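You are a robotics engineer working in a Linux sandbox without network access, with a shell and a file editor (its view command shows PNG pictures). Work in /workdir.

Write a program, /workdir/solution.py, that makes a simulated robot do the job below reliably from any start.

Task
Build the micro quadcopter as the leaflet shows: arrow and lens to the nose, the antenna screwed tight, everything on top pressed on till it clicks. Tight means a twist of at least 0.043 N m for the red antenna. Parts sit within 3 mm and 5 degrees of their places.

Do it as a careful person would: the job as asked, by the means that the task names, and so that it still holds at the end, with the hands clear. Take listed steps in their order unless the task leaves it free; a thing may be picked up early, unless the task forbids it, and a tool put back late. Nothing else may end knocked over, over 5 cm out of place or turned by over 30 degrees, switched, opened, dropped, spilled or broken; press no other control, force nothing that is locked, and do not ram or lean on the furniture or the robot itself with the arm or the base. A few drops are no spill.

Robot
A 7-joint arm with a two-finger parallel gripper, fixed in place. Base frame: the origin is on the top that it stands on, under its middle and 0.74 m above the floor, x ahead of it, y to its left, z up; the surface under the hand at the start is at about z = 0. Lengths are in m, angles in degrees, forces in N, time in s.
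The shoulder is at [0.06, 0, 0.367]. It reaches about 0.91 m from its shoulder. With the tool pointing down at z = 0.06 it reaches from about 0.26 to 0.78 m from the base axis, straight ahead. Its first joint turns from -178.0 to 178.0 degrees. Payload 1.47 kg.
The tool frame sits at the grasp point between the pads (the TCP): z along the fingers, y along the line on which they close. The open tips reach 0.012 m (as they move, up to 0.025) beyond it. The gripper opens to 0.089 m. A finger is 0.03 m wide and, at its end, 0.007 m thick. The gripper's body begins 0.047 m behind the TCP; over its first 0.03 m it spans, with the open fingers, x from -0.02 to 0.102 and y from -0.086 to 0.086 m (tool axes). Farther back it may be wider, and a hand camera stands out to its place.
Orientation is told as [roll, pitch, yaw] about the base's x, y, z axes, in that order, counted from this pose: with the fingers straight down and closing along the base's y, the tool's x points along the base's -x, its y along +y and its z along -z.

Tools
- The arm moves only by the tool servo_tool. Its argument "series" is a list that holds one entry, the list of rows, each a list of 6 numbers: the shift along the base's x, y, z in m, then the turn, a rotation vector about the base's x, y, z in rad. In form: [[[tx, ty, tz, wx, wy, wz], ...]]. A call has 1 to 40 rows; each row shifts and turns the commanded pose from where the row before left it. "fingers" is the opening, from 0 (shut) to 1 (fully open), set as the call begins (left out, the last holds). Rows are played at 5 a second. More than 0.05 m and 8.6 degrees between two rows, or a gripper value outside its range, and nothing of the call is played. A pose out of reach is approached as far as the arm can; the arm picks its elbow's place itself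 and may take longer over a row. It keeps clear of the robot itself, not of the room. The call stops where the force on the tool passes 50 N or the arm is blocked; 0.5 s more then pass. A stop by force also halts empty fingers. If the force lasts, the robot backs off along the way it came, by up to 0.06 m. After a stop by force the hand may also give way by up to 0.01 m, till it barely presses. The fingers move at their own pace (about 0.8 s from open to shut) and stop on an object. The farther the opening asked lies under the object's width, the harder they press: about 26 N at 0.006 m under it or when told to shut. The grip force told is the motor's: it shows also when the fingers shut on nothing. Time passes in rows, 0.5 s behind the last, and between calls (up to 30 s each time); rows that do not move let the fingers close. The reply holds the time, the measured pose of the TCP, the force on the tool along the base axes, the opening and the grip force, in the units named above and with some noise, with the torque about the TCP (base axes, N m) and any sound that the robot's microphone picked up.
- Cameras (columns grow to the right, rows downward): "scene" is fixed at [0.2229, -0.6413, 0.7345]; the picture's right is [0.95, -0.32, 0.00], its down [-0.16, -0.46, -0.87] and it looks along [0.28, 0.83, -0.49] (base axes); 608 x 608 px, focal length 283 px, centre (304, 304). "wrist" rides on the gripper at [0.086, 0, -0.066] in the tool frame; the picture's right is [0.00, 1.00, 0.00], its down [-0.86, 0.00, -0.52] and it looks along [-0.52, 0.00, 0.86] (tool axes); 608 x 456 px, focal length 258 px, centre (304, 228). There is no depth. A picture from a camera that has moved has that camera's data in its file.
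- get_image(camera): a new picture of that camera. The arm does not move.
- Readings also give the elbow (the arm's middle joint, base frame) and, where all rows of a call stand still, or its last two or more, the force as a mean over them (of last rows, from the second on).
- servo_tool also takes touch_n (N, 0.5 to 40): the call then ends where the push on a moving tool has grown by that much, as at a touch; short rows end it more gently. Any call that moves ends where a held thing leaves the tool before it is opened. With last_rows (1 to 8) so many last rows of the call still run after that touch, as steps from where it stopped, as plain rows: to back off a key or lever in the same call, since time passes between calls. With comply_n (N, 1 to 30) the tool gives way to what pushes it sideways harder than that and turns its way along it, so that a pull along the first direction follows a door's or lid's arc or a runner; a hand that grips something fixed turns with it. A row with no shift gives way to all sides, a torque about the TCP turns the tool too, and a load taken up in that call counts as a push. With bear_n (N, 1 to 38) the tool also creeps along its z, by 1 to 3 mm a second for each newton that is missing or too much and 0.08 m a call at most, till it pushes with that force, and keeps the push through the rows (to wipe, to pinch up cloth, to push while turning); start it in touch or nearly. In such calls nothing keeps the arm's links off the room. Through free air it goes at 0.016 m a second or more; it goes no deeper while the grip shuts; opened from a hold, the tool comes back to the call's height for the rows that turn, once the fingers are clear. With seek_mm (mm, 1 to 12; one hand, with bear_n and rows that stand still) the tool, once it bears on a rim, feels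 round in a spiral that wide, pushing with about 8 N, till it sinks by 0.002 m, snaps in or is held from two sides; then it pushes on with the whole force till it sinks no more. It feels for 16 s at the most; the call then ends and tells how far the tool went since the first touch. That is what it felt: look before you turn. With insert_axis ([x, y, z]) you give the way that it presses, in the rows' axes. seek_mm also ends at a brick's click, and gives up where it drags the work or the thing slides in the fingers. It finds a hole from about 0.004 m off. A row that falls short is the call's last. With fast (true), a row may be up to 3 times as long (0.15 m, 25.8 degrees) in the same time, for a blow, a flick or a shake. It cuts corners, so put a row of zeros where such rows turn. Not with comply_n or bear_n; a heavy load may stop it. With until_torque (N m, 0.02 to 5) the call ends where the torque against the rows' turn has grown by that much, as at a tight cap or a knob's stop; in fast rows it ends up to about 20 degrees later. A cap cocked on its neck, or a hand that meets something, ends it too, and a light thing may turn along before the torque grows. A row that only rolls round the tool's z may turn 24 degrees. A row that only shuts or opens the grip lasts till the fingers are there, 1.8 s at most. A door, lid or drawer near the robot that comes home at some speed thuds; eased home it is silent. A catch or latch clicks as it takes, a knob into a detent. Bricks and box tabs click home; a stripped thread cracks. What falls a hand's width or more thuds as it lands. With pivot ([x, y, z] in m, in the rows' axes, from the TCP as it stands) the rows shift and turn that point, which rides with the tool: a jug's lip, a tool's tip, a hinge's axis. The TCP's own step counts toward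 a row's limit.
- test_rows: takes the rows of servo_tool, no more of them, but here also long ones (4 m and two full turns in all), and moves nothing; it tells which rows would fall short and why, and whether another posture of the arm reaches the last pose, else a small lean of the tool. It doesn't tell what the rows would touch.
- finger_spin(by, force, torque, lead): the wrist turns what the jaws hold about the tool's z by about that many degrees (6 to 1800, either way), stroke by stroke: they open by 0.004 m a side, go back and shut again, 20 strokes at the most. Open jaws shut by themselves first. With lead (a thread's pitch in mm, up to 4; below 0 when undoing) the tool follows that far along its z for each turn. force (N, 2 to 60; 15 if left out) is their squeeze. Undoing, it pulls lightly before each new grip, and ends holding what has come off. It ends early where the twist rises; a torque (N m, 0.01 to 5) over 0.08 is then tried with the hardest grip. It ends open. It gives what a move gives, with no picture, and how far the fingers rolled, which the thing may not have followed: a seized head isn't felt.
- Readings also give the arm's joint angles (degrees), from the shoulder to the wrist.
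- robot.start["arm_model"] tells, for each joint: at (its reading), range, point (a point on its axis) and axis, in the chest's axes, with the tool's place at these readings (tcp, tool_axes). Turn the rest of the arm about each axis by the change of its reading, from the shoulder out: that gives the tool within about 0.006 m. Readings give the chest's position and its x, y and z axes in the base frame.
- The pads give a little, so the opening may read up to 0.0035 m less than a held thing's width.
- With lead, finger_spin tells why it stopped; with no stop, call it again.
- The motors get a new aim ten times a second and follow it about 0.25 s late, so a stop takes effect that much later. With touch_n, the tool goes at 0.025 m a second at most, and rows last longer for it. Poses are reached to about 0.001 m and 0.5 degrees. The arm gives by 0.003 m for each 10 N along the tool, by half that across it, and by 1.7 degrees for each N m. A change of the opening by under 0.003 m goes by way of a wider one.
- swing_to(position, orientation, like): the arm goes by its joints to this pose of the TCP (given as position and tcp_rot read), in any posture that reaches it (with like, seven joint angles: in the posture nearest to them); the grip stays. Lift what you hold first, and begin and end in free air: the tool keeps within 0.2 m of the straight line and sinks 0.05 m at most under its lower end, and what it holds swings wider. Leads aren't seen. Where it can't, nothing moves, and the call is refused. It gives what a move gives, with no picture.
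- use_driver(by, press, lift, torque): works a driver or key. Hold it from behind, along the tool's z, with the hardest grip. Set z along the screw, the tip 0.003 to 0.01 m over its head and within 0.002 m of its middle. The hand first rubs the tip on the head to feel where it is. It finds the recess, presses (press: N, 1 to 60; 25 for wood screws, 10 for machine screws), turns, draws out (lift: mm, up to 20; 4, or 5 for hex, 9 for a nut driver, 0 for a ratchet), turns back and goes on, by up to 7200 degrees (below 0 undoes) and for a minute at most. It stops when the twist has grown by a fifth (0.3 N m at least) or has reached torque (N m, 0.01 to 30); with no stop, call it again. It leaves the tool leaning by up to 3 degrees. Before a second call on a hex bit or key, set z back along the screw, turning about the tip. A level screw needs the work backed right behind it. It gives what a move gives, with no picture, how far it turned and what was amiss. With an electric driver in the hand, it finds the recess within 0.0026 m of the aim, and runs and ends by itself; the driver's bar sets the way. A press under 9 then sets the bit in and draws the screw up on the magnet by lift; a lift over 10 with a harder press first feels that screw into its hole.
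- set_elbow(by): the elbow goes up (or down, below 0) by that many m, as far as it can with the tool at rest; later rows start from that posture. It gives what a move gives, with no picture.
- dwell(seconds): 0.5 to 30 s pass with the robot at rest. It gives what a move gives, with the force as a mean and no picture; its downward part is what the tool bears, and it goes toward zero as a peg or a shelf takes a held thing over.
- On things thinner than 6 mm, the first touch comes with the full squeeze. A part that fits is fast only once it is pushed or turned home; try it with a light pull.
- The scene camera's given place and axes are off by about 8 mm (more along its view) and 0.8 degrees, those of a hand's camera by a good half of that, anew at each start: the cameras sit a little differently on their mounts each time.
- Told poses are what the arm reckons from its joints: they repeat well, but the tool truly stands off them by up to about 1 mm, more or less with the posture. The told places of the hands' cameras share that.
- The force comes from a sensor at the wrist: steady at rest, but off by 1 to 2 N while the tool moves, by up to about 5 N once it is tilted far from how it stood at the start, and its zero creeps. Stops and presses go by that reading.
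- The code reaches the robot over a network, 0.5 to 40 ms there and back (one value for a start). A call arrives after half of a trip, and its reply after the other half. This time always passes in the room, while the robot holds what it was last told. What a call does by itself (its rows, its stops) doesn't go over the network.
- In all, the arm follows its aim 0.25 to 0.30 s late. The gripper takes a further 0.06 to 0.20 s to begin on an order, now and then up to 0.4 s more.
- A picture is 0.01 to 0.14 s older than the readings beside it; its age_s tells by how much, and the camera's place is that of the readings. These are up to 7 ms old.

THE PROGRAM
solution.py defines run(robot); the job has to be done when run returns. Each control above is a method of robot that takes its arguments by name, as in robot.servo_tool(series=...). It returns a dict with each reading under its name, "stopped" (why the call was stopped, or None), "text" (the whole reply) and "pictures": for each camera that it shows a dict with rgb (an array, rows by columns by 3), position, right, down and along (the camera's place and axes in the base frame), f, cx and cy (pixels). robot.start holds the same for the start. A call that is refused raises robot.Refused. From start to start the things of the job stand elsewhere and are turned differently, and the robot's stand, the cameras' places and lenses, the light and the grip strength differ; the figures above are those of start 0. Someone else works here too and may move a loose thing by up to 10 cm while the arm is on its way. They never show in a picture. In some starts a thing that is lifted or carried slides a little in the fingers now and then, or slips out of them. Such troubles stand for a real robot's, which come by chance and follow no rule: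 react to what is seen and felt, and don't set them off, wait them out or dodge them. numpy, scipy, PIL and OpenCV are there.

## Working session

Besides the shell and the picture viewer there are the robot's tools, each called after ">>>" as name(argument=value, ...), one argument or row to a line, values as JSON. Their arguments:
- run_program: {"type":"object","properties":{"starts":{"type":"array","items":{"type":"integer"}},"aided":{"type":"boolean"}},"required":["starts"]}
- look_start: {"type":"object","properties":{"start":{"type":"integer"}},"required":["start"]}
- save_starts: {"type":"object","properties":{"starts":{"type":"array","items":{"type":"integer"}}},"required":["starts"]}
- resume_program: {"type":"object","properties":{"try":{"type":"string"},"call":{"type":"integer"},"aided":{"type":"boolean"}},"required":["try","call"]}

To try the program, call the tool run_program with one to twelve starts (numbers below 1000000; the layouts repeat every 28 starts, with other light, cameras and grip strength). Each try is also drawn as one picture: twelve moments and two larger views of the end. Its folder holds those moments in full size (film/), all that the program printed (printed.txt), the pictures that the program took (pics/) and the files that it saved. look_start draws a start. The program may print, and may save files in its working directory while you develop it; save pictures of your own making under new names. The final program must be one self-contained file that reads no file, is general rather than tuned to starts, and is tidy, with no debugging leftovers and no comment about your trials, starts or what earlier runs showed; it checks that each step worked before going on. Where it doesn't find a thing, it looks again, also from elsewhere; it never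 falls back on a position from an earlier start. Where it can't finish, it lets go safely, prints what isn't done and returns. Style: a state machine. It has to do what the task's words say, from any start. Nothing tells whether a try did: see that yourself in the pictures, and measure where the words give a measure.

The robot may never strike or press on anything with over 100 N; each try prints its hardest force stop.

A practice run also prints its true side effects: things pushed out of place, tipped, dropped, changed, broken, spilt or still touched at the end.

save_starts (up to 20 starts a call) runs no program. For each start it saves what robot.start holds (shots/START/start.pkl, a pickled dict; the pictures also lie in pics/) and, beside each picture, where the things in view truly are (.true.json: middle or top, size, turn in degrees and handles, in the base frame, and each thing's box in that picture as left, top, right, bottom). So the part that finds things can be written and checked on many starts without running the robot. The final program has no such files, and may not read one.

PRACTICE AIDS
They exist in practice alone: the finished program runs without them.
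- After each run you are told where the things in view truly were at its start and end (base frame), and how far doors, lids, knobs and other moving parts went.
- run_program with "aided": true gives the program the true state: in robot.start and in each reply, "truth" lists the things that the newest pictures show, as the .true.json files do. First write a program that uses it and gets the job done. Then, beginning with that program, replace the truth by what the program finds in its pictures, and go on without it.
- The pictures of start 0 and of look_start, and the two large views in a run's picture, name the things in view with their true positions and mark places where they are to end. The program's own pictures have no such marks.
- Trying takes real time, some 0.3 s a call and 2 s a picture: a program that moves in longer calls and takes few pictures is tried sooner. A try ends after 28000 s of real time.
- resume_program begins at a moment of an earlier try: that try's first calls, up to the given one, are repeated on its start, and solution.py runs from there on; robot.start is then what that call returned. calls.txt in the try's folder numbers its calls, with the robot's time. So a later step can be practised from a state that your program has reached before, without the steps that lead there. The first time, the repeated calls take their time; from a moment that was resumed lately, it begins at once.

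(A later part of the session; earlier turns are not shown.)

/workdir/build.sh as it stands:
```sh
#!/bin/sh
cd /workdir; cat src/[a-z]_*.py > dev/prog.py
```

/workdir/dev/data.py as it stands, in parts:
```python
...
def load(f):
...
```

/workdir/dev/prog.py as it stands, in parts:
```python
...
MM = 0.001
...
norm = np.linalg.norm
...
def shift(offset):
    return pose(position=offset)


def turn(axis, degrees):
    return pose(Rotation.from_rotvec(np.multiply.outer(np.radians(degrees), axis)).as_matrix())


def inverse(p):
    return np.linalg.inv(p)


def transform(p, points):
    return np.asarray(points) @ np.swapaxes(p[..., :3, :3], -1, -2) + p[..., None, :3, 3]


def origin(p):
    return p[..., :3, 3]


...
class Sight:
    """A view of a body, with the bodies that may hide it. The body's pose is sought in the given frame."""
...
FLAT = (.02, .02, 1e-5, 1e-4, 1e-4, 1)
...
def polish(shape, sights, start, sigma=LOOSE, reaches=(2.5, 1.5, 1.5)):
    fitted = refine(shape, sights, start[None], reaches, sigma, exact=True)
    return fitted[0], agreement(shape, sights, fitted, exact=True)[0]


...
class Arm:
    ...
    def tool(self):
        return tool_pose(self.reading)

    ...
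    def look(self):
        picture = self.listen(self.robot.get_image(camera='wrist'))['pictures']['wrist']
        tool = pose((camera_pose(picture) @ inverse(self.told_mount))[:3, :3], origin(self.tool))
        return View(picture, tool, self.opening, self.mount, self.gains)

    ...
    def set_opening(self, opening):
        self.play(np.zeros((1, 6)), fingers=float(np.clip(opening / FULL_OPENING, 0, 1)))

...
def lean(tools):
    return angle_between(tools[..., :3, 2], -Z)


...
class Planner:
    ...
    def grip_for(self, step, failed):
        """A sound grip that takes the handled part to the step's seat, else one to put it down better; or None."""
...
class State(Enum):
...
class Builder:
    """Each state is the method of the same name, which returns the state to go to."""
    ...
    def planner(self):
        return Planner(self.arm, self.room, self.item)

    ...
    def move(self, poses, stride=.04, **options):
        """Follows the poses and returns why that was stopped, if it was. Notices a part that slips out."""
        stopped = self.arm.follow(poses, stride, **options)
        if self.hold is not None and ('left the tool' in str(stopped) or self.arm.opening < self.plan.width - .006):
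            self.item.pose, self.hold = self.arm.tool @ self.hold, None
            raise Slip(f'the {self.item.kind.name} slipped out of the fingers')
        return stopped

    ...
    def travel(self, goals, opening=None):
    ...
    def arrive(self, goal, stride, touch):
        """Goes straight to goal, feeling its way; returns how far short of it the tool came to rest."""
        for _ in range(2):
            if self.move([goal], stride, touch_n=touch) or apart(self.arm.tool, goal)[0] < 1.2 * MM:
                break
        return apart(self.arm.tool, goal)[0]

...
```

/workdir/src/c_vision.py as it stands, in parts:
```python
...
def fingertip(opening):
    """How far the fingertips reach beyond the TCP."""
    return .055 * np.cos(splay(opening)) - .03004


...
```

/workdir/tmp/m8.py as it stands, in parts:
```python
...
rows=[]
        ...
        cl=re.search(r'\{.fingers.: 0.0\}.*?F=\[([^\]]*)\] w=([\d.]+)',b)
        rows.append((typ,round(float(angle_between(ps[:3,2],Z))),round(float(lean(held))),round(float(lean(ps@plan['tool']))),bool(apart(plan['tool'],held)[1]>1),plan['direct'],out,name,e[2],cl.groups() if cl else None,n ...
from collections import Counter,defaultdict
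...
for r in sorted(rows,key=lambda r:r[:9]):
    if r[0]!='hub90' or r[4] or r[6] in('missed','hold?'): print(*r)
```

```bash
cd /workdir && export OMP_NUM_THREADS=1 OPENBLAS_NUM_THREADS=1 && python - <<'E'
import re
s=open('tmp/m8.py').read()
s=s.replace("        rows.append((typ,","""        P=transform(inverse(held),np.outer(np.linspace(0,11.2,113),Z)*MM)/MM
        ins=np.minimum(15-abs(P[:,0]),fingertip(w*MM)/MM-P[:,2])
        pur=(round(float((ins>0).sum())/10,1),round(float(ins.max()),1))
        rows.append((typ,""").replace("cl.groups() if cl else None,np.round(origin(ps),3)","cl.groups() if cl else None,pur")
s=s.replace("if r[0]!='hub90' or r[4] or r[6] in('missed','hold?')","if r[0][:3]=='hub' and r[1]<20 and (r[0]!='hub90' or r[10][0]<5)")
open('tmp/m9.py','w').write(s)
E
python tmp/m9.py 03? 04? 05? | tail -n +10; sed -n 1,75p src/c_vision.py
```

```text
type tilt slant lean askew direct
hub0 0 10 10 False True ok 035_start89 396 ('0.4, 0.4, -0.1', '0.0122') (2.9, 2.8)
hub0 0 10 10 False True ok 036_start98 380 ('-0.3, -0.4, 0.2', '0.0119') (2.9, 2.6)
hub0 0 10 10 False True ok 050_start117 404 ('-0.1, 0.3, -0.1', '0.012') (3.9, 3.8)
hub0 0 20 20 False True ok 035_start91 487 ('1.3, -0.7, 0.6', '0.0119') (3.0, 2.8)
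hub0 0 20 20 False True slip0 050_start119 327 ('0.1, -0.6, 3.0', '0.0107') (3.0, 2.8)
hub0 0 30 30 False False ok 047_start105 427 ('-0.3, 0.6, -0.2', '0.012') (5.5, 2.9)
hub0 0 30 30 False True missed 042_start105 449 ('-0.8, 0.4, -0.9', '0.0') (3.2, 2.7)
hub0 0 30 30 False True ok 031_start77 388 ('-0.3, 0.5, 0.3', '0.012') (3.2, 2.7)
hub0 0 30 30 False True slip0 042_start105 427 ('0.0, 0.4, 0.1', '0.0115') (3.2, 2.7)
hub0 0 40 40 False True missed 042_start105 493 ('-0.7, 0.4, -0.3', '0.0') (3.5, 2.6)
hub0 0 40 40 False True missed 042_start105 593 ('-0.4, 0.1, -0.4', '0.0') (3.5, 2.6)
hub30 0 40 40 False True ok 035_start90 422 ('0.7, 0.4, 0.8', '0.0122') (3.5, 2.6)
hub60 0 0 0 False True missed 031_start83 393 None (3.0, 3.0)
hub60 0 0 0 False True missed 031_start83 467 None (3.0, 3.0)
hub60 0 0 0 False True missed 042_start116 555 ('-2.3, 1.8, 8.8', '0.0') (3.0, 3.0)
hub60 0 0 0 False True ok 031_start83 481 ('0.1, -0.3, -0.1', '0.012') (3.0, 3.0)
hub60 0 0 0 False True ok 031_start88 469 ('0.7, 0.4, 0.4', '0.0119') (3.0, 3.0)
hub60 0 10 10 False True missed 035_start85 395 ('-0.6, -0.1, 5.8', '0.0') (3.1, 3.0)
hub60 0 10 10 False True ok 031_start88 552 ('0.9, 0.3, 0.7', '0.0119') (3.1, 3.0)
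hub60 0 10 10 False True ok 031_start94 372 ('0.3, 0.4, 0.0', '0.012') (3.1, 3.0)
hub60 0 10 10 False True ok 035_start90 368 ('0.2, 0.1, 0.1', '0.0118') (3.1, 3.0)
hub60 0 10 10 False True ok 035_start91 462 ('0.7, -0.7, 0.2', '0.0119') (3.1, 2.7)
hub60 0 10 10 False True ok 049_start116 513 ('-0.1, 0.4, 0.6', '0.012') (3.1, 3.0)
hub60 0 10 10 False True ok 050_start111 403 ('0.4, -0.3, 0.2', '0.0118') (4.6, 4.5)
hub60 0 10 10 False True ok 050_start113 340 ('0.3, -0.3, 0.4', '0.0121') (4.6, 4.5)
hub60 0 10 10 False True ok 050_start119 403 ('0.1, -0.4, 0.4', '0.012') (4.6, 2.7)
hub60 0 10 10 False True ok 050_start122 479 ('0.1, 0.0, -0.9', '0.012') (4.6, 4.5)
hub60 0 10 10 False True slip1 031_start83 407 ('-0.6, 0.1, -0.6', '0.012') (3.1, 3.0)
hub60 0 20 20 False True ok 031_start76 392 ('0.0, -0.1, 0.2', '0.012') (3.2, 2.9)
hub60 0 20 20 False True ok 035_start95 311 ('-0.1, -0.4, -0.8', '0.012') (3.2, 2.9)
hub60 0 20 20 False True ok 035_start95 342 ('-0.1, -0.2, -0.8', '0.012') (3.2, 2.9)
hub60 0 20 20 False True ok 037_start95 310 ('-0.2, -0.1, 0.2', '0.012') (3.2, 2.9)
hub60 0 20 20 False True ok 042_start104 382 ('0.4, 0.1, 0.7', '0.012') (3.2, 2.9)
hub60 0 20 20 False True ok 050_start123 319 ('-0.1, 0.2, 0.1', '0.0118') (4.8, 4.4)
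hub60 0 20 20 False True ok 050_start123 351 ('-0.1, 0.3, 0.2', '0.0118') (4.8, 4.4)
hub60 0 30 30 False True ok 050_start118 356 ('-0.3, -0.2, 0.7', '0.0116') (3.4, 2.9)
hub60 0 40 40 False True ok 035_start86 402 ('-0.2, -0.1, 0.1', '0.012') (3.7, 2.8)
hub60 0 40 40 False True ok 035_start91 410 ('1.5, -0.2, 0.4', '0.0115') (3.7, 2.8)
hub60 0 40 40 False True ok 035_start99 362 ('0.3, 1.0, 0.1', '0.012') (3.7, 2.8)
hub60 0 40 40 False True ok 037_start95 351 ('-0.4, -0.1, -0.9', '0.012') (3.7, 2.8)
hub60 0 40 40 False True ok 050_start119 348 ('0.2, -0.7, 0.2', '0.012') (5.6, 4.3)
hub60 0 50 50 False False ok 048_start90 422 ('0.2, 0.3, 0.0', '0.0122') (6.5, 4.1)
hub60 0 50 50 False False ok 050_start118 411 ('0.6, -0.5, 0.4', '0.012') (6.5, 4.1)
hub60 1 30 29 False True ok 050_start114 383 ('-0.2, -0.3, -0.6', '0.012') (5.1, 4.4)


# -------------------------------------------------------------------------------------------- hand

FULL_OPENING = 0.0889
FINGERS_DOWN = pose(np.diag([-1., 1, -1]))


def splay(opening):
    """The angle (rad) by which the links that carry the fingers stand outward."""
    return np.arcsin((opening / 2 - .009) / .055)


def fingertip(opening):
    """How far the fingertips reach beyond the TCP."""
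    return .055 * np.cos(splay(opening)) - .03004


def finger_solids(opening):
    """Both fingers, each as its rib, its pad and the two pieces behind."""
    pad, tip = opening / MM / 2, fingertip(opening) / MM
    sections = [(15, pad, pad + 7, tip), (15, pad, pad + 8, tip - 38), (17, pad + 2, pad + 33, tip - 56),
                (19, 12, 72, -100)]
    slices = [box(-x, x, inner, outer, z - .1, z) for x, inner, outer, z in sections]
    solids = [box(-7.5, 7.5, pad + 1, pad + 14, tip - 46, tip - 7), *map(np.vstack, zip(slices, slices[1:]))]
    return [side for solid in solids for side in mirrored(solid, Y)]


@lru_cache(maxsize=None)
def hand_model(opening_mm):
    """The hand as a shape in the tool's frame, and points along its edges."""
    camera = prism([(39, -60), (96, -60), (111, -80), (111, -128), (39, -128)], -51, 51)[:, [0, 2, 1]]
    link = prism([(-8, 0), (8, 0), (26, 47), (23, 53.5), (0, 62.5), (-8, 56)], -11, 11)[:, [2, 0, 1]]
    link = transform(turn(X, -np.degrees(splay(opening_mm * MM))), link) + (0, 35, -91)
    knuckle = box(-21, 21, 45, 79 + opening_mm / 8, -100, min(opening_mm / 2 - 80, -45))
    shape = Shape(painted('black', *finger_solids(opening_mm * MM), *mirrored(link, Y), *mirrored(knuckle, Y),
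                          camera, box(-43, 43, -64, 64, -170, -72)))
    place, *_, solid = shape.edges
    return shape, np.vstack([shape.corners, place[solid < 4][::2], place[solid >= 4][::12]])


def hand(opening):
    return hand_model(round(opening / MM))


# ------------------------------------------------------------------------------------------ vision

class View:
    """One wrist picture, with its colours evened out. Its camera stands at tool @ mount."""

    def __init__(self, picture, tool, opening, mount, gains=1):
        self.tool, self.opening, self.mount = tool, opening, mount
        self.focal, self.centre = picture['f'], np.array([picture['cx'], picture['cy']])
        rgb = picture['rgb'] * np.float32(gains)
        self.rgb = rgb * np.float32(125 / np.median(rgb[:len(rgb) * 2 // 3:4, ::4].max(-1)))

    @property
    def camera(self):
        return self.tool @ self.mount

    def pixels(self, local):
        return self.centre + self.focal * local[..., :2] / np.maximum(local[..., 2:], .01)

    def project(self, points):
        return self.pixels(transform(inverse(self.camera), points))

    def rays(self, pixels):
        local = np.concatenate([(pixels - self.centre) / self.focal, np.ones_like(pixels[..., :1])], -1)
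        return unit(local @ self.camera[:3, :3].T)

    def sample(self, pixels, image=None, method=cv2.INTER_LINEAR):
        image = self.rgb if image is None else image
        at = (pixels - .5).astype(np.float32).reshape(-1, pixels.shape[-2], 2)
        values = [cv2.remap(image, at[k:k + 30000], None, method) for k in range(0, len(at), 30000)]
        return np.concatenate(values).reshape(pixels.shape[:-1] + image.shape[2:])
```

```bash
cd /workdir && cat dev/resume.py; cat dev/trace.py; ls shots | head -50 | tr '\n' ' '; python -c "
import json;d=json.load(open('shots/7/pics/000_scene.true.json'));print(json.dumps(d)[:1500])"; sed -n 320,340p runs/050_start119/calls.txt | cut -c1-160
```

```text
# python dev/resume.py RUNGLOB:N[:until] ... [+extra.py]  -> solution.py that resumes whichever snapshot matches the start pose
import sys,base64,os; os.system('/workdir/build.sh'); sys.path.insert(0,'/workdir/dev')
from lg import *
R=[]; extra=''
for a in sys.argv[1:]:
    if a[0]=='+': extra=open(a[1:]).read(); continue
    name,n,*until=a.split(':'); L=Log(name); e=L.state(int(n))
    R.append((e[1],e[2],e[3],L.start,*map(int,until))); print('resume',L.dir,'call',e[2],e[1])
s=open('/workdir/dev/prog.py').read()+open('/workdir/dev/trace.py').read()
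s+=f'''
import base64
_ALL = pickle.loads(base64.b64decode({base64.b64encode(pickle.dumps(R))!r}))
_run = run
def run(robot):
    global RESUME
    if 'position' not in robot.start: robot.start = robot.dwell(seconds=.5)
    RESUME = min(_ALL, key=lambda r: norm(origin(r[2]['tool']) - robot.start['position']))
    _run(robot)
'''+extra
open('/workdir/solution.py','w').write(s)


# ---- development trace
import pickle, time, traceback
RESUME = None
MOST_TRIES = 12
class _Proxy:
    def __init__(s, robot, out, n=0):
        s._r, s._out, s.n, s.start, s.Refused, s.clock = robot, out, n, robot.start, robot.Refused, 0
    def __getattr__(s, name):
        f = getattr(s._r, name)
        def call(**kw):
            s.n += 1
            try:
                r = f(**kw)
            except s._r.Refused as e:
                s._out(f'  #{s.n} {name} REFUSED {e}'); raise
            s.clock = r.get('clock', s.clock)
            if name == 'test_rows':
                if r.get('would fall short'): s._out(f"  #{s.n} test_rows {str(r.get('would fall short'))[:200]}")
            elif name == 'get_image':
                s._out(f'  #{s.n} image' + (f" HEARD {r['heard']}" if r.get('heard') else ''))
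            else:
                rows = len(kw['series'][0]) if 'series' in kw else ''
                opts = {k: (round(v, 3) if isinstance(v, float) else v) for k, v in kw.items() if k not in ('series', 'position', 'orientation', 'like')}
                s._out(f"  #{s.n} t={s.clock} {name} {rows} {opts} p={r['position']} rot={r['tcp_rot']} F={r['force']} w={r['grip_width']} g={r['finger_force']} j={[round(a) for a in r['joint angles']]}"
                       + (f" STOP {r['stopped']}" if r.get('stopped') else '') + (f" HEARD {r['heard']}" if r.get('heard') else ''))
            return r
        return call
def _fmt(p):
    return f"({p[0,3]*1e3:.1f},{p[1,3]*1e3:.1f},{p[2,3]*1e3:.1f}) tilt {angle_between(p[:3,2],Z):.1f} yaw {np.degrees(np.arctan2(p[1,0],p[0,0])):.1f}"
def _snap(b):
    r = b.room; it = lambda i: (i.kind.name, i.pose.copy(), i.score, i.near, i.trouble)
    return dict(mount=b.arm.mount, told=b.arm.told_mount, gains=b.arm.gains, tool=b.arm.tool, opening=b.arm.opening, hold=b.hold, failed=list(b.failed), tries=b.tries, surveys=b.surveys,
                plan=b.plan and dict(b.plan.__dict__), snaps=(b.snaps, b.arm.snaps, list(b.arm.pops), b.tight, b.lost_catches), joints=b.arm.reading['joint angles'], steps=[leaflet_steps().index(s) for s in b.steps],
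                room=r and dict(frame=r.frame, jig=r.jig, leaflet=r.leaflet, built=[it(i) for i in r.built], loose=[it(i) for i in r.loose], dismissed=[it(i) for i in r.dismissed]),
                item=r.loose.index(b.item) if r and b.item in r.loose else None)
def _restore(b, s):
    ALL = leaflet_steps(); kinds = {st.kind.name: st.kind for st in ALL}; it = lambda t: Item(kinds[t[0]], *t[1:])
    b.arm.mount, b.arm.told_mount, b.arm.gains = s['mount'], s['told'], s['gains']
    b.hold, b.failed, b.tries, b.surveys = s['hold'], s['failed'], s['tries'], s['surveys']
    if 'snaps' in s:
        b.snaps, b.arm.snaps, b.arm.pops, b.tight, b.lost_catches = s['snaps']; b.steps = [ALL[i] for i in s['steps']]
    b.plan = s['plan'] and Grip(**{'held': s['plan']['tool'], 'lift': s['plan']['way'], **s['plan']})
    if s['room']:
        q = s['room']; b.room = r = Room(q['frame']); r.jig, r.leaflet = q['jig'], q['leaflet']
        if isinstance(q['built'], int):
            r.built = [Item(st.kind, r.frame @ st.seat) for st in ALL[:q['built']]]; b.steps = ALL[q['built']:]
            b.snaps = b.arm.snaps = sum(i.kind.joint is Joint.CATCH for i in r.built)
        else:
            r.built = [it(t) for t in q['built']]
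        r.loose, r.dismissed = [it(t) for t in q['loose']], [it(t) for t in q['dismissed']]
        b.item = None if s['item'] is None else r.loose[s['item']]
def run(robot):
    tf, lf = open('trace.txt', 'w'), open('log.pkl', 'wb')
    def out(s): tf.write(s + '\n'); tf.flush()
    def log(*a): pickle.dump(a, lf); lf.flush()
    px = _Proxy(robot, out, RESUME[1] if RESUME else 0)
    if RESUME:
        px.start = {**RESUME[3], **{k: v for k, v in robot.start.items() if k not in ('pictures', 'arm_model')}}
        px.start['pictures'] = RESUME[3]['pictures']
    start0 = RESUME[3] if RESUME else {k: ({c: {a: b for a, b in p.items() if a != 'rgb'} for c, p in v.items()} if k == 'pictures' else v) for k, v in robot.start.items()}
    log('start', start0)
    if RESUME:
        now, px.start = px.start, start0
    b = Builder(px)
    if RESUME:
        b.arm.reading = now; b.arm.aim = b.arm.tool; _restore(b, RESUME[2])
    def wrap(cls, name, before=None, after=None):
        f = getattr(cls, name)
        def g(*a, **k):
            t = time.process_time()
            if before: before(*a, **k)
            try:
                r = f(*a, **k)
            except Setback as e:
                out(f'  !! {name}: {e}'); raise
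            if after: after(r, time.process_time() - t, *a, **k)
            return r
        setattr(cls, name, g)
    for st in State:
        n = st.name.lower()
        def before(s, n=n):
            out(f"== {n} #{px.n} t={px.clock} tries={s.tries} built={len(s.room.built) if s.room else 0} " + (f'{s.item.kind.name} {_fmt(s.item.pose)} score {s.item.score:.2f}' if s.item else ''))
            log('state', n, px.n, _snap(s))
        wrap(Builder, n, before)
    wrap(Builder, 'straighten', before=lambda s: out(f"  !! straighten {s.arm.reading['joint angles']} vs {s.arm.kinematics.solve(s.arm.tool[None])[0][0].round()}"))
    wrap(Builder, 'push', after=lambda r, t, s, seat, most: out(f'  pressed clicked={s.clicked} height {s.height_over(seat)*1e3:.1f}'))
    wrap(Arm, 'look', after=lambda v, t, s: log('view', px.n, v.tool, v.opening, v.mount, s.gains, v.focal, v.centre))
    seen = []
    def discovered(r, t, s, v):
        new = [i for i in s.room.loose if i not in seen]; seen.extend(new)
        if new or t > .1: out(f'  discover {t:.1f}s missing {len(s.steps) - len(s.room.loose)} frame {_fmt(s.room.frame)}' + ''.join(f'\n     {i.kind.name} {_fmt(i.pose)} {i.score:.2f}' for i in new))
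    wrap(Builder, 'discover', after=discovered)
    wrap(Room, 'follow_frame', after=lambda r, t, s, v: out(f'  follow_frame {t:.1f}s {_fmt(s.frame)}'))
    wrap(Builder, 'measure_hold', after=lambda r, t, s, v: (out(f'  hold moved {r[0]*1e3:.2f} turned {r[1]:.1f} score {agreement(s.item.kind.shape,[Sight(v,in_hand=True,frame=v.tool)],s.hold[None],True)[0]:.2f} part {_fmt(s.arm.tool@s.hold)}'), log('hold', px.n, s.item.kind.name, s.hold)))
    wrap(Builder, 'measure_frame', after=lambda r, t, s, v: out(f'  frame {_fmt(s.room.frame)}'))
    wrap(Planner, 'grip_for', after=lambda r, t, s, *a: out(f'  grip_for {t:.1f}s ' + (f'direct={r.direct} w={r.width*1e3:.1f} open={r.opening*1e3:.1f} lean={lean(s.handled.pose@r.tool):.0f} slant={lean(r.tool):.0f} heading={heading(s.handled.pose@r.tool):.0f} at={(origin(r.tool)*1e3).round(1)}' if r else 'None')))
    wrap(Room, 'confirm', after=lambda r, t, s, item, *a: out(f'  confirm {r} {_fmt(item.pose)}'))
    def seat_fit(r, t, s, item, views, clicked):
        sights = [Sight(view, hiding=s.bodies(but=item)) for view in views]
        fitted, score = polish(item.kind.shape, sights, item.pose, (.0005, .0005, .003, .02, .02, .05), (4, 3, 2, 1.5))
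        out(f'  on_seat {r} clicked={clicked} score {score:.2f} off {_fmt(inverse(item.pose)@fitted)}')
    wrap(Room, 'on_seat', after=seat_fit)
    try:
        if RESUME:
            first = State[RESUME[0].upper()]
            state = first
            while state is not State.FINISH and b.tries <= MOST_TRIES:
                try:
                    state = getattr(b, state.name.lower())()
                except (Setback, b.robot.Refused) as trouble:
                    print(f'{state.name}: {trouble}')
                    state = b.recover(trouble)
                if len(RESUME) > 4 and len(b.room.built) >= RESUME[4]: break
            b.finish()
        else:
            b.run()
    except Exception:
        out(traceback.format_exc()); raise
    finally:
        print(f'clock {px.clock} calls {px.n} cpu {time.process_time():.0f} rss {__import__("resource").getrusage(0).ru_maxrss//1024}')
0 1 10 11 12 13 14 15 16 17 18 19 2 20 21 22 23 24 25 26 27 28 29 3 30 31 32 33 34 35 36 37 38 39 4 5 6 7 8 9 {"time_s": 0.0, "things": [{"name": "green flight controller", "centre": [0.723, 0.18, 0.025], "size": [0.033, 0.033, 0.013], "yaw": -19.0, "tilt": 0, "foot_top_z": [0.018, 0.032], "box": [418, 327, 446, 353]}, {"name": "blue camera", "centre": [0.802, 0.163, 0.01], "size": [0.019, 0.028, 0.019], "yaw": -78.0, "tilt": 0, "foot_top_z": [0.0, 0.019], "box": [469, 356, 488, 370]}, {"name": "yellow cover", "centre": [0.723, 0.068, 0.017], "size": [0.039, 0.063, 0.026], "yaw": -66.0, "tilt": 29, "foot_top_z": [-0.004, 0.038], "box": [399, 393, 441, 424]}, {"name": "slim purple battery", "centre": [0.667, 0.168, 0.028], "size": [0.017, 0.058, 0.019], "yaw": 177.0, "tilt": 0, "foot_top_z": [0.018, 0.037], "box": [387, 319, 406, 358]}, {"name": "red antenna", "centre": [0.398, 0.331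, 0.048], "size": [0.018, 0.018, 0.059], "yaw": -177.0, "tilt": 0, "foot_top_z": [0.018, 0.077], "box": [250, 193, 262, 217]}, {"name": "white duct", "centre": [0.425, 0.063, 0.02], "size": [0.058, 0.057, 0.022], "yaw": -129.0, "tilt": 20, "foot_top_z": [-0.004, 0.044], "box": [212, 349, 251, 387]}, {"name": "white duct", "centre": [0.308, 0.05, 0.011], "size": [0.058, 0.057, 0.022], "yaw": -113.0, "tilt": 0, "foot_top_z": [0.0, 0.022], "box": [139, 341, 178, 380]}, {"name": "white duct", "centre": [0.317, 0.166, 0.029], "size": [0.058, 0.057, 0.022], "yaw": -47.0, "tilt": 0, "foot_top_z": [0.018, 0.04], "box": [164, 272, 202, 310]}, {"name": "white duct", "centre": [0.319, 0.333, 0.029], "size": [0.058, 0
320 559.4 s servo_tool
321 559.4 s get_image
322 559.6 s test_rows
323 562.1 s servo_tool
324 562.1 s get_image
325 562.3 s test_rows
326 567.0 s servo_tool
327 567.0 s get_image
328 569.4 s servo_tool
329 569.5 s test_rows
330 573.6 s servo_tool
331 573.6 s get_image
332 573.7 s test_rows
333 576.0 s servo_tool
334 577.1 s servo_tool
335 578.2 s servo_tool
336 579.9 s servo_tool
337 580.0 s test_rows
338 582.5 s servo_tool
339 582.5 s get_image
340 582.6 s test_rows
```

```bash
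cd /workdir && export OMP_NUM_THREADS=1 OPENBLAS_NUM_THREADS=1 && cat > tmp/x1.py <<'E'

def _exp(self):
    room, item, arm = self.room, self.item, self.arm
    base = self.planner().grip_for(self.step, [])
    def truth():
        r = self.robot.get_image(camera='wrist')
        t = [t for t in (r.get('truth') or []) if 'orange' in t['name']]
        t = min(t, key=lambda t: norm(np.array(t['centre']) - item.centre), default=None)
        return t and (t['centre'], t['yaw'], t['tilt'])
    def refit():
        v = arm.look()
        p, sc = polish(item.kind.shape, [Sight(v, [])], item.pose, FLAT, (6, 4, 2.5, 1.5))
        d = inverse(item.pose) @ p
        item.pose = p
        return np.round(origin(d) / MM, 1), round(float(np.degrees(np.arctan2(d[1, 0], d[0, 0]))), 1), round(float(sc), 2)
    def tool_for(slant, side, z):
        # the tips' line crosses the hub's axis at height z, side from the finger's middle
        R = base.tool.copy(); R[:3, 3] = 0
        for s in (1, -1):
            T = R @ turn(Y, s * (slant - 20))
            if abs(lean(T) - slant) < 1: break
        down = 1 if T[2, 0] < 0 else -1
        return shift(z * MM * Z) @ T @ shift((-down * side * MM, 0, -fingertip(.0114)))
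    arm.set_opening(.0274)
    self.travel([shift(.04 * Z) @ item.pose @ base.tool])
    print('start', refit(), truth())
    for slant, side, z, close in TRIALS:
        g = tool_for(slant, side, z)
        self.move([shift(.04 * Z) @ item.pose @ g], .01)
        refit()
        goal = item.pose @ g
        self.arrive(goal, .005, 4)
        s = f'slant {slant} side {side} z {z}: off {np.round(origin(inverse(item.pose) @ arm.tool) / MM - origin(g) / MM, 1)} F {arm.force} {truth()}'
        if close:
            arm.set_opening(0)
            s += f' closed w {arm.opening * 1e3:.1f} F {arm.force} off {np.round(origin(inverse(item.pose) @ arm.tool) / MM - origin(g) / MM, 1)} {truth()}'
            arm.set_opening(.0274)
        self.move([shift(.04 * Z) @ goal], .01)
        print(s, '->', refit())
    self.steps = []
    return State.FINISH
Builder.grip = _exp
TRIALS = [(20, 0, 10.3, 0), (20, 0, 9.3, 0), (20, 0, 8.3, 0), (20, 0, 8.3, 1), (20, 0, 7.3, 0), (20, 0, 7.3, 1), (20, 0, 9.3, 1), (20, 0, 6.3, 0), (20, 0, 6.3, 1), (20, 0, 5.3, 0)]
E
python dev/resume.py 050_start119:327 +tmp/x1.py
```

```text
resume /workdir/runs/050_start119 call 327 grip
```

>>> resume_program(
  try="050_start119",
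  call=327,
  aided=true,
)

```text
start 119: the program ran to its end; ended at 632 s after 80 calls; force stops 0; side effects: none; picture: runs/051_start119/film.png
truly, at the start (base frame, m): green flight controller middle [0.723, 0.18, 0.025], turned -19.0 degrees; blue camera middle [0.802, 0.163, 0.01], turned -78.0 degrees; yellow cover middle [0.723, 0.068, 0.017], turned -66.0 degrees; slim purple battery middle [0.667, 0.168, 0.028], turned 177.0 degrees; red antenna middle [0.398, 0.331, 0.048], turned -177.0 degrees; white duct middle [0.425, 0.063, 0.02], turned -129.0 degrees; white duct middle [0.308, 0.05, 0.011], turned -113.0 degrees; white duct middle [0.317, 0.166, 0.029], turned -47.0 degrees; white duct middle [0.319, 0.333, 0.029], turned -24.0 degrees; orange propeller middle [0.801, 0.257, 0.007], turned 101.0 degrees; orange propeller middle [0.762, 0.363, 0.025], turned 113.0 degrees; green propeller middle [0.517, 0.073, 0.007], turned 166.0 degrees; green propeller middle [0.497, 0.346, 0.025], turned 114.0 degrees; carbon frame middle [0.475, 0.23, 0.042], turned 0.0 degrees; blue jig board middle [0.475, 0.23, 0.017], turned 0.0 degrees; quadcopter leaflet middle [0.499, 0.502, 0.133], turned 1.0 degrees
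truly, at the end (base frame, m): blue camera middle [0.476, 0.178, 0.047], turned 0.0 degrees; yellow cover middle [0.475, 0.23, 0.05], turned 0.0 degrees; slim purple battery middle [0.475, 0.23, 0.066], turned 0.0 degrees; red antenna middle [0.475, 0.277, 0.072], turned 166.0 degrees; white duct middle [0.525, 0.188, 0.048], turned -120.0 degrees; white duct middle [0.525, 0.272, 0.048], turned -119.0 degrees; white duct middle [0.425, 0.272, 0.048], turned -119.0 degrees; white duct middle [0.425, 0.188, 0.048], turned 121.0 degrees; orange propeller middle [0.801, 0.257, 0.007], turned 101.0 degrees; orange propeller middle [0.781, 0.368, 0.007], turned 112.0 degrees; green propeller middle [0.517, 0.073, 0.007], turned 166.0 degrees; green propeller middle [0.497, 0.346, 0.025], turned 114.0 degrees; carbon frame middle [0.475, 0.23, 0.042], turned 0.0 degrees; blue jig board middle [0.475, 0.23, 0.017], turned 0.0 degrees; quadcopter leaflet middle [0.499, 0.502, 0.133], turned 1.0 degrees
start (array([-0.3,  0. ,  0. ]), -0.0, 0.78) ([0.762, 0.363, 0.025], 113.0, 0)
slant 20 side 0 z 10.3: off [0.8 0.3 0.5] F [-0.2 -0.5  0.8] ([0.762, 0.363, 0.025], 113.0, 0) -> (array([0.2, 0.1, 0. ]), 0.1, 0.78)
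slant 20 side 0 z 9.3: off [0.8 0.1 0.5] F [ 0.1 -0.9  0.2] ([0.762, 0.363, 0.025], 113.0, 0) -> (array([-0.3, -0.1,  0. ]), 0.1, 0.78)
slant 20 side 0 z 8.3: off [-0.1  0.4 -0.4] F [ 0.3 -0.7  0.3] ([0.762, 0.363, 0.025], 113.0, 0) -> (array([0.2, 0.1, 0. ]), -0.1, 0.78)
slant 20 side 0 z 8.3: off [-0.7 -0.3  0.3] F [ 0.4 -0.6  0.6] ([0.762, 0.363, 0.025], 113.0, 0) closed w 0.0 F [-0.8  0.   5. ] off [ 0.3 -1.5  4.1] ([0.763, 0.365, 0.024], 116.0, 0) -> (array([ 1.5, -1.7,  0. ]), 2.6, 0.78)
slant 20 side 0 z 7.3: off [-0.   0.2  0. ] F [ 0.1 -0.5  0.4] ([0.763, 0.364, 0.025], 114.0, 0) -> (array([-0.3,  0.4,  0. ]), -1.2, 0.79)
slant 20 side 0 z 7.3: off [0.2 0.3 0.3] F [ 0.2 -0.7  0.5] ([0.763, 0.364, 0.025], 113.0, 0) closed w 12.0 F [ 0.3 -0.7  0.4] off [ 0.1  0.1 -0.4] ([0.764, 0.364, 0.025], 107.0, 1) -> (array([-0.3, -0.5,  0. ]), -7.2, 0.79)
slant 20 side 0 z 9.3: off [-0.1  0.3  0.4] F [ 0.3 -0.7  0.3] ([0.764, 0.364, 0.025], 107.0, 0) closed w 0.0 F [ 0.4 -0.7  0.6] off [-0.5 -0.7  0.7] ([0.781, 0.368, 0.007], 112.0, 178) -> (array([-0.1, -1.3, -0. ]), -13.5, 0.04)
slant 20 side 0 z 6.3: off [-0.2  0.4  0.3] F [ 0.2 -0.5  0.3] ([0.781, 0.368, 0.007], 112.0, 180) -> (array([-1.3, -0.7, -0. ]), -1.3, 0.05)
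slant 20 side 0 z 6.3: off [0.1 0.1 0. ] F [ 0.2 -0.6  0.3] ([0.781, 0.368, 0.007], 112.0, 180) closed w 0.0 F [ 0.4 -0.9  0.4] off [ 0.2  0.2 -0.2] ([0.781, 0.368, 0.007], 112.0, 180) -> (array([-1.5,  0.1, -0. ]), -0.9, 0.05)
slant 20 side 0 z 5.3: off [ 0.2 -0.1  0.2] F [ 0.3 -0.6  0.1] ([0.781, 0.368, 0.007], 112.0, 180) -> (array([-1. , -1.8, -0. ]), -6.2, 0.07)
The quadcopter is built.
clock 631.9 calls 407 cpu 3 rss 178
```

```bash
cd /workdir && export OMP_NUM_THREADS=1 OPENBLAS_NUM_THREADS=1 && sed -i 's/^TRIALS = .*/TRIALS = [(20, 0, 6.3, 0), (20, 0, 6.3, 1), (20, 0, 5.3, 0), (20, 0, 5.3, 1), (20, 0, 4.3, 0), (20, 12.5, 5.9, 1), (30, 12.5, 5.7, 1), (30, 10, 6.5, 1), (30, 0, 6.5, 1), (40, 12.5, 5.2, 1), (40, 10, 6.5, 1), (40, 0, 6.5, 1), (20, 0, 4.3, 1), (20, 0, 3.3, 0)]/' tmp/x1.py && python dev/resume.py 050_start119:327 +tmp/x1.py
```

```text
resume /workdir/runs/050_start119 call 327 grip
```

>>> resume_program(
  try="050_start119",
  call=327,
  aided=true,
)

```text
start 119: the program ran to its end; ended at 663 s after 126 calls; force stops 0; side effects: none; picture: runs/052_start119/film.png
truly, at the start (base frame, m): green flight controller middle [0.723, 0.18, 0.025], turned -19.0 degrees; blue camera middle [0.802, 0.163, 0.01], turned -78.0 degrees; yellow cover middle [0.723, 0.068, 0.017], turned -66.0 degrees; slim purple battery middle [0.667, 0.168, 0.028], turned 177.0 degrees; red antenna middle [0.398, 0.331, 0.048], turned -177.0 degrees; white duct middle [0.425, 0.063, 0.02], turned -129.0 degrees; white duct middle [0.308, 0.05, 0.011], turned -113.0 degrees; white duct middle [0.317, 0.166, 0.029], turned -47.0 degrees; white duct middle [0.319, 0.333, 0.029], turned -24.0 degrees; orange propeller middle [0.801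, 0.257, 0.007], turned 101.0 degrees; orange propeller middle [0.762, 0.363, 0.025], turned 113.0 degrees; green propeller middle [0.517, 0.073, 0.007], turned 166.0 degrees; green propeller middle [0.497, 0.346, 0.025], turned 114.0 degrees; carbon frame middle [0.475, 0.23, 0.042], turned 0.0 degrees; blue jig board middle [0.475, 0.23, 0.017], turned 0.0 degrees; quadcopter leaflet middle [0.499, 0.502, 0.133], turned 1.0 degrees
truly, at the end (base frame, m): blue camera middle [0.476, 0.178, 0.047], turned 0.0 degrees; yellow cover middle [0.475, 0.23, 0.05], turned 0.0 degrees; slim purple battery middle [0.475, 0.23, 0.066], turned 0.0 degrees; red antenna middle [0.475, 0.277, 0.072], turned 166.0 degrees; white duct middle [0.525, 0.188, 0.048], turned -120.0 degrees; white duct middle [0.525, 0.272, 0.048], turned -119.0 degrees; white duct middle [0.425, 0.272, 0.048], turned -119.0 degrees; white duct middle [0.425, 0.188, 0.048], turned 121.0 degrees; orange propeller middle [0.801, 0.257, 0.007], turned 101.0 degrees; orange propeller middle [0.778, 0.373, 0.007], turned 90.0 degrees; green propeller middle [0.517, 0.073, 0.007], turned 166.0 degrees; green propeller middle [0.497, 0.346, 0.025], turned 114.0 degrees; quadcopter leaflet middle [0.499, 0.502, 0.133], turned 1.0 degrees; carbon frame middle [0.475, 0.23, 0.042], turned 0.0 degrees; blue jig board middle [0.475, 0.23, 0.017], turned 0.0 degrees
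.6] F [ 0.  -0.9  1.4] ([0.764, 0.362, 0.025], 104.0, 5) -> (array([-0.5,  0.1,  0. ]), -1.6, 0.81)
slant 20 side 0 z 5.3: off [0.3 0.4 0.7] F [ 0.1 -1.   1. ] ([0.764, 0.361, 0.025], 102.0, 5) closed w 12.0 F [ 0.2 -0.6  0.5] off [0.4 0.1 0.4] ([0.766, 0.361, 0.025], 104.0, 7) -> (array([1.3, 0.1, 0. ]), -7.0, 0.04)
slant 20 side 0 z 4.3: off [-0.2  0.4  0.9] F [-0.1 -0.7  0.9] ([0.778, 0.373, 0.007], 90.0, 158) -> (array([ 0. , -0.4, -0. ]), -1.6, 0.03)
slant 20 side 12.5 z 5.9: off [-1.   3.4  9.4] F [ 0.3 -0.7  0.4] ([0.778, 0.373, 0.007], 90.0, 158) closed w 0.0 F [ 0.3 -0.8  0.4] off [-0.   3.2  9.2] ([0.778, 0.373, 0.007], 90.0, 158) -> (array([-0.4, -0.5, -0. ]), 0.1, 0.03)
slant 30 side 12.5 z 5.7: off [-0.1  0.1 -0.3] F [ 0.2 -1.   0.4] ([0.778, 0.373, 0.007], 90.0, 158) closed w 0.0 F [ 0.3 -0.8  0.4] off [0.1 0.1 0.3] ([0.778, 0.373, 0.007], 90.0, 158) -> (array([-0. ,  0.7,  0. ]), -1.7, 0.03)
slant 30 side 10 z 6.5: off [ 0.3  0.1 -0.3] F [ 0.2 -0.5  0.4] ([0.778, 0.373, 0.007], 90.0, 158) closed w 0.0 F [ 0.3 -0.7  0.4] off [ 0.1  0.1 -0.3] ([0.778, 0.373, 0.007], 90.0, 158) -> (array([ 2. , -0.1,  0. ]), 1.6, 0.03)
slant 30 side 0 z 6.5: off [ 0.8 -0.7  1.1] F [ 2.1 -0.2  3. ] ([0.778, 0.373, 0.007], 90.0, 158) closed w 0.0 F [-0.7 -2.2  3.8] off [-0.6 -0.4  0.6] ([0.778, 0.373, 0.007], 90.0, 158) -> (array([0.5, 0.3, 0. ]), 2.0, 0.03)
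slant 40 side 12.5 z 5.2: off [ 0.3  0.8 -0.8] F [ 0.2 -0.7  0.4] ([0.778, 0.373, 0.007], 90.0, 158) closed w 0.0 F [ 0.2 -0.7  0.4] off [ 0.3  0.8 -0.8] ([0.778, 0.373, 0.007], 90.0, 158) -> (array([-1.4,  0.2, -0. ]), -7.4, 0.02)
slant 40 side 10 z 6.5: off [-0.1  0.4 -0.7] F [ 0.2 -0.6  0.8] ([0.778, 0.373, 0.007], 90.0, 158) closed w 0.0 F [ 0.1 -0.6  0.6] off [ 0.2  0.4 -0.3] ([0.778, 0.373, 0.007], 90.0, 158) -> (array([2. , 2.5, 0. ]), -27.5, 0.07)
slant 40 side 0 z 6.5: off [-5.9  0.3 40.1] F [ 0.2 -0.8  0.8] ([0.778, 0.373, 0.007], 90.0, 158) closed w 0.0 F [ 0.1 -0.7  0.8] off [-5.8  0.3 40.1] ([0.778, 0.373, 0.007], 90.0, 158) -> (array([-1.1,  2. ,  0. ]), -13.0, 0.11)
slant 20 side 0 z 4.3: off [-16.  -11.   36.4] F [ 0.3 -0.7  0.4] ([0.778, 0.373, 0.007], 90.0, 158) closed w 0.0 F [ 0.2 -0.6  0.4] off [-16.1 -11.   36.4] ([0.778, 0.373, 0.007], 90.0, 158) -> (array([0.2, 0.3, 0. ]), -3.8, 0.08)
slant 20 side 0 z 3.3: off [-20.   -7.9  36.5] F [ 0.1 -0.6  0.2] ([0.778, 0.373, 0.007], 90.0, 158) -> (array([-0.3, -0.6, -0. ]), 3.8, 0.04)
The quadcopter is built.
clock 662.9 calls 453 cpu 3 rss 178
```

```bash
cd /workdir && head -5 runs/052_start119/printed.txt; grep -n "" runs/052_start119/trace.txt | sed -n 8,50p | cut -c1-190
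```

```text
start (array([-0.5, -0.2,  0. ]), -0.0, 0.78) ([0.762, 0.363, 0.025], 113.0, 0)
slant 20 side 0 z 6.3: off [ 0.8 -0.   0.2] F [-0.1 -0.5  0.4] ([0.762, 0.363, 0.025], 112.0, 1) -> (array([-0.3,  0.4,  0. ]), -1.1, 0.79)
slant 20 side 0 z 6.3: off [-0.2  0.1  0. ] F [ 0.  -0.8  0.6] ([0.762, 0.363, 0.025], 110.0, 4) closed w 12.0 F [ 0.2 -0.8  0.4] off [-0.2  0.2 -0.2] ([0.764, 0.362, 0.025], 107.0, 5) -> (array([-1.6, -1.1,  0. ]), -6.4, 0.8)
slant 20 side 0 z 5.3: off [-0.   0.3  0.6] F [ 0.  -0.9  1.4] ([0.764, 0.362, 0.025], 104.0, 5) -> (array([-0.5,  0.1,  0. ]), -1.6, 0.81)
slant 20 side 0 z 5.3: off [0.3 0.4 0.7] F [ 0.1 -1.   1. ] ([0.764, 0.361, 0.025], 102.0, 5) closed w 12.0 F [ 0.2 -0.6  0.5] off [0.4 0.1 0.4] ([0.766, 0.361, 0.025], 104.0, 7) -> (array([1.3, 0.1, 0. ]), -7.0, 0.04)
8:  #334 image
9:  #335 t=576.7 servo_tool 8 {'touch_n': 4} p=[0.7542, 0.3594, 0.048] rot=[-0.2, 20.1, -157.0] F=[-0.1, -0.5, 0.4] w=0.0275 g=0.0 j=[24, 78, 9, 46, -15, 37, 11]
10:  #336 image
11:  #337 t=578.0 servo_tool 4 {} p=[0.7533, 0.3588, 0.0868] rot=[0.2, 19.9, -156.9] F=[0.1, -0.6, 0.2] w=0.0275 g=0.1 j=[23, 72, 9, 50, -15, 39, 11]
12:  #338 image
13:  #339 t=578.8 servo_tool 1 {} p=[0.7543, 0.3584, 0.0881] rot=[0.2, 19.9, -157.9] F=[0.1, -0.6, 0.4] w=0.0275 g=0.1 j=[24, 72, 8, 50, -14, 39, 12]
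14:  #340 image
15:  #341 t=581.1 servo_tool 9 {'touch_n': 4} p=[0.7543, 0.3586, 0.0478] rot=[0.2, 20.0, -157.9] F=[0.0, -0.8, 0.6] w=0.0275 g=0.1 j=[24, 78, 8, 45, -14, 37, 12]
16:  #342 image
17:  #343 t=582.3 servo_tool 1 {'fingers': 0.0} p=[0.7542, 0.3586, 0.0476] rot=[0.2, 20.0, -158.4] F=[0.2, -0.8, 0.4] w=0.012 g=27.5 j=[24, 78, 8, 45, -14, 38, 13]
18:  #344 image
19:  #345 t=583.4 servo_tool 1 {'fingers': 0.308} p=[0.7542, 0.3586, 0.0476] rot=[0.2, 20.0, -158.4] F=[0.3, -0.7, 0.4] w=0.0269 g=0.0 j=[24, 78, 8, 45, -14, 38, 13]
20:  #346 t=584.9 servo_tool 4 {} p=[0.7542, 0.3581, 0.0876] rot=[-0.1, 19.8, -158.4] F=[0.1, -0.9, 0.5] w=0.0269 g=0.1 j=[22, 72, 11, 50, -18, 40, 14]
21:  #347 image
22:  #348 t=585.6 servo_tool 1 {} p=[0.7555, 0.3584, 0.0869] rot=[-0.1, 20.0, -164.7] F=[0.6, -1.1, 0.7] w=0.0269 g=0.1 j=[24, 73, 8, 48, -18, 40, 22]
23:  #349 image
24:  #350 t=588.0 servo_tool 9 {'touch_n': 4} p=[0.7554, 0.3587, 0.0474] rot=[0.0, 20.1, -164.7] F=[0.0, -0.9, 1.4] w=0.0269 g=0.0 j=[25, 79, 8, 43, -17, 39, 21]
25:  #351 image
26:  #352 t=589.3 servo_tool 4 {} p=[0.7551, 0.358, 0.0867] rot=[0.0, 20.0, -164.7] F=[0.3, -0.9, 0.0] w=0.0269 g=0.1 j=[24, 73, 8, 49, -17, 40, 22]
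27:  #353 image
28:  #354 t=590.1 servo_tool 1 {} p=[0.7551, 0.3584, 0.0868] rot=[0.0, 20.1, -166.2] F=[0.3, -0.6, 0.5] w=0.0269 g=0.1 j=[25, 73, 7, 48, -17, 40, 23]
29:  #355 image
30:  #356 t=592.8 servo_tool 9 {'touch_n': 4} p=[0.7552, 0.3587, 0.0475] rot=[0.0, 20.1, -166.2] F=[0.1, -1.0, 1.0] w=0.0269 g=0.0 j=[25, 79, 7, 43, -17, 39, 23] STOP stopped in row 9: the f
31:  #357 image
32:  #358 t=594.1 servo_tool 1 {'fingers': 0.0} p=[0.7555, 0.3588, 0.0472] rot=[0.0, 20.1, -166.2] F=[0.2, -0.6, 0.5] w=0.012 g=27.7 j=[25, 79, 7, 43, -17, 39, 23]
33:  #359 image
34:  #360 t=595.3 servo_tool 1 {'fingers': 0.308} p=[0.7554, 0.3588, 0.0471] rot=[0.0, 20.1, -166.2] F=[0.2, -0.8, 0.4] w=0.0273 g=0.0 j=[25, 79, 7, 43, -17, 39, 23]
35:  #361 t=596.6 servo_tool 4 {} p=[0.7558, 0.3574, 0.0856] rot=[0.0, 20.0, -166.2] F=[0.3, -0.7, 0.0] w=0.0273 g=0.1 j=[25, 73, 7, 48, -17, 40, 23]
36:  #362 image
37:  #363 t=597.5 servo_tool 1 {} p=[0.7551, 0.3612, 0.0859] rot=[-0.2, 19.9, -173.4] F=[0.2, -0.6, 0.1] w=0.0273 g=0.2 j=[27, 75, 4, 44, -16, 43, 31]
38:  #364 image
39:  #365 t=599.9 servo_tool 9 {'touch_n': 4} p=[0.7559, 0.3626, 0.0467] rot=[-0.2, 19.9, -173.4] F=[-0.1, -0.7, 0.9] w=0.0273 g=0.2 j=[28, 82, 4, 36, -16, 43, 31]
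40:  #366 image
41:  #367 t=601.2 servo_tool 4 {} p=[0.756, 0.3626, 0.0859] rot=[-0.2, 19.9, -173.4] F=[0.1, -0.6, 0.4] w=0.0273 g=0.1 j=[27, 75, 4, 43, -16, 44, 31]
42:  #368 image
43:  #369 t=602.1 servo_tool 2 {} p=[0.7663, 0.3634, 0.0917] rot=[0.2, 19.9, -175.0] F=[0.2, -0.9, 0.3] w=0.0273 g=0.1 j=[29, 86, 3, 22, -13, 54, 30]
44:  #370 image
45:  #371 t=603.3 servo_tool 9 {'touch_n': 4} p=[0.7665, 0.3627, 0.0827] rot=[0.1, 19.9, -174.0] F=[0.1, -0.5, 0.4] w=0.0273 g=0.0 j=[28, 87, 3, 22, -13, 53, 28]
46:  #372 t=605.2 servo_tool 7 {'touch_n': 4} p=[0.7648, 0.363, 0.061] rot=[0.1, 20.1, -171.3] F=[0.3, -0.7, 0.4] w=0.0273 g=0.1 j=[28, 90, 2, 21, -12, 51, 25]
47:  #373 image
48:  #374 t=606.6 servo_tool 1 {'fingers': 0.0} p=[0.7649, 0.364, 0.0608] rot=[0.0, 20.2, -171.3] F=[0.3, -0.8, 0.4] w=0.0 g=22.1 j=[28, 89, 2, 22, -12, 50, 25]
49:  #375 image
50:  #376 t=607.7 servo_tool 1 {'fingers': 0.308} p=[0.7649, 0.3641, 0.0608] rot=[0.0, 20.2, -171.3] F=[0.3, -0.6, 0.4] w=0.0269 g=0.0 j=[28, 89, 2, 22, -12, 50, 25]
```

```bash
cd /workdir && export OMP_NUM_THREADS=1 OPENBLAS_NUM_THREADS=1 && sed -i 's/^TRIALS = .*/TRIALS = [(30, 12.5, 5.7, 1), (40, 12.5, 5.2, 1), (30, 10, 6.5, 1), (40, 10, 6.5, 1), (20, 12.5, 5.9, 1), (40, 12.5, 6.5, 1), (30, 12.5, 7, 1), (20, 12.5, 7, 1), (40, 13.5, 5.2, 1), (40, 12.5, 7.5, 1)]/' tmp/x1.py && python - <<'E'
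s=open('/workdir/tmp/x1.py').read()
s=s.replace("        refit()\n        goal","        refit()\n        self.move([shift(.04 * Z) @ item.pose @ g], .01)\n        goal")
s=s.replace("            arm.set_opening(.0274)\n        self.move([shift(.04","            if arm.opening > .008:\n                self.move([shift(.006 * Z) @ goal], .003); s += f' lifted w {arm.opening * 1e3:.1f} {truth()}'\n                self.move([goal], .003, touch_n=3)\n            arm.set_opening(.0274)\n        self.move([shift(.04")
s=s.replace("print(s, '->', refit())","print(s, '->', refit())\n        if truth()[0][2] < .02: break")
open('/workdir/tmp/x1.py','w').write(s)
E
python dev/resume.py 050_start119:327 +tmp/x1.py
```

```text
resume /workdir/runs/050_start119 call 327 grip
```

>>> resume_program(
  try="050_start119",
  call=327,
  aided=true,
)

```text
start 119: the program ran to its end; ended at 588 s after 21 calls; force stops 0; side effects: none; picture: runs/053_start119/film.png
truly, at the start (base frame, m): green flight controller middle [0.723, 0.18, 0.025], turned -19.0 degrees; blue camera middle [0.802, 0.163, 0.01], turned -78.0 degrees; yellow cover middle [0.723, 0.068, 0.017], turned -66.0 degrees; slim purple battery middle [0.667, 0.168, 0.028], turned 177.0 degrees; red antenna middle [0.398, 0.331, 0.048], turned -177.0 degrees; white duct middle [0.425, 0.063, 0.02], turned -129.0 degrees; white duct middle [0.308, 0.05, 0.011], turned -113.0 degrees; white duct middle [0.317, 0.166, 0.029], turned -47.0 degrees; white duct middle [0.319, 0.333, 0.029], turned -24.0 degrees; orange propeller middle [0.801, 0.257, 0.007], turned 101.0 degrees; orange propeller middle [0.762, 0.363, 0.025], turned 113.0 degrees; green propeller middle [0.517, 0.073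, 0.007], turned 166.0 degrees; green propeller middle [0.497, 0.346, 0.025], turned 114.0 degrees; carbon frame middle [0.475, 0.23, 0.042], turned 0.0 degrees; blue jig board middle [0.475, 0.23, 0.017], turned 0.0 degrees; quadcopter leaflet middle [0.499, 0.502, 0.133], turned 1.0 degrees
truly, at the end (base frame, m): blue camera middle [0.476, 0.178, 0.047], turned 0.0 degrees; yellow cover middle [0.475, 0.23, 0.05], turned 0.0 degrees; slim purple battery middle [0.475, 0.23, 0.066], turned 0.0 degrees; red antenna middle [0.475, 0.277, 0.072], turned 166.0 degrees; white duct middle [0.525, 0.188, 0.048], turned -120.0 degrees; white duct middle [0.525, 0.272, 0.048], turned -119.0 degrees; white duct middle [0.425, 0.272, 0.048], turned -119.0 degrees; white duct middle [0.425, 0.188, 0.048], turned 121.0 degrees; orange propeller middle [0.801, 0.257, 0.007], turned 101.0 degrees; orange propeller middle [0.776, 0.367, 0.006], turned 118.0 degrees; green propeller middle [0.517, 0.073, 0.007], turned 166.0 degrees; green propeller middle [0.497, 0.346, 0.025], turned 114.0 degrees; carbon frame middle [0.475, 0.23, 0.042], turned 0.0 degrees; blue jig board middle [0.475, 0.23, 0.017], turned 0.0 degrees; quadcopter leaflet middle [0.499, 0.502, 0.133], turned 1.0 degrees
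start (array([-0.4, -0.1,  0. ]), -0.2, 0.78) ([0.762, 0.363, 0.025], 113.0, 0)
slant 30 side 12.5 z 5.7: off [ 0.2  1.2 -0.6] F [ 0.3 -1.   0.7] ([0.762, 0.363, 0.025], 115.0, 6) closed w 12.0 F [ 0.2 -0.7  0.4] off [ 0.2  0.8 -0.5] ([0.765, 0.363, 0.026], 141.0, 11) lifted w 12.0 ([0.767, 0.364, 0.032], 141.0, 11) -> (array([ 4.3, -2. , -0. ]), -10.7, 0.04)
The quadcopter is built.
clock 587.9 calls 348 cpu 2 rss 178
```

```bash
cd /workdir && cat runs/053_start119/printed.txt
```

```text
start (array([-0.4, -0.1,  0. ]), -0.2, 0.78) ([0.762, 0.363, 0.025], 113.0, 0)
slant 30 side 12.5 z 5.7: off [ 0.2  1.2 -0.6] F [ 0.3 -1.   0.7] ([0.762, 0.363, 0.025], 115.0, 6) closed w 12.0 F [ 0.2 -0.7  0.4] off [ 0.2  0.8 -0.5] ([0.765, 0.363, 0.026], 141.0, 11) lifted w 12.0 ([0.767, 0.364, 0.032], 141.0, 11) -> (array([ 4.3, -2. , -0. ]), -10.7, 0.04)
The quadcopter is built.
clock 587.9 calls 348 cpu 2 rss 178
```

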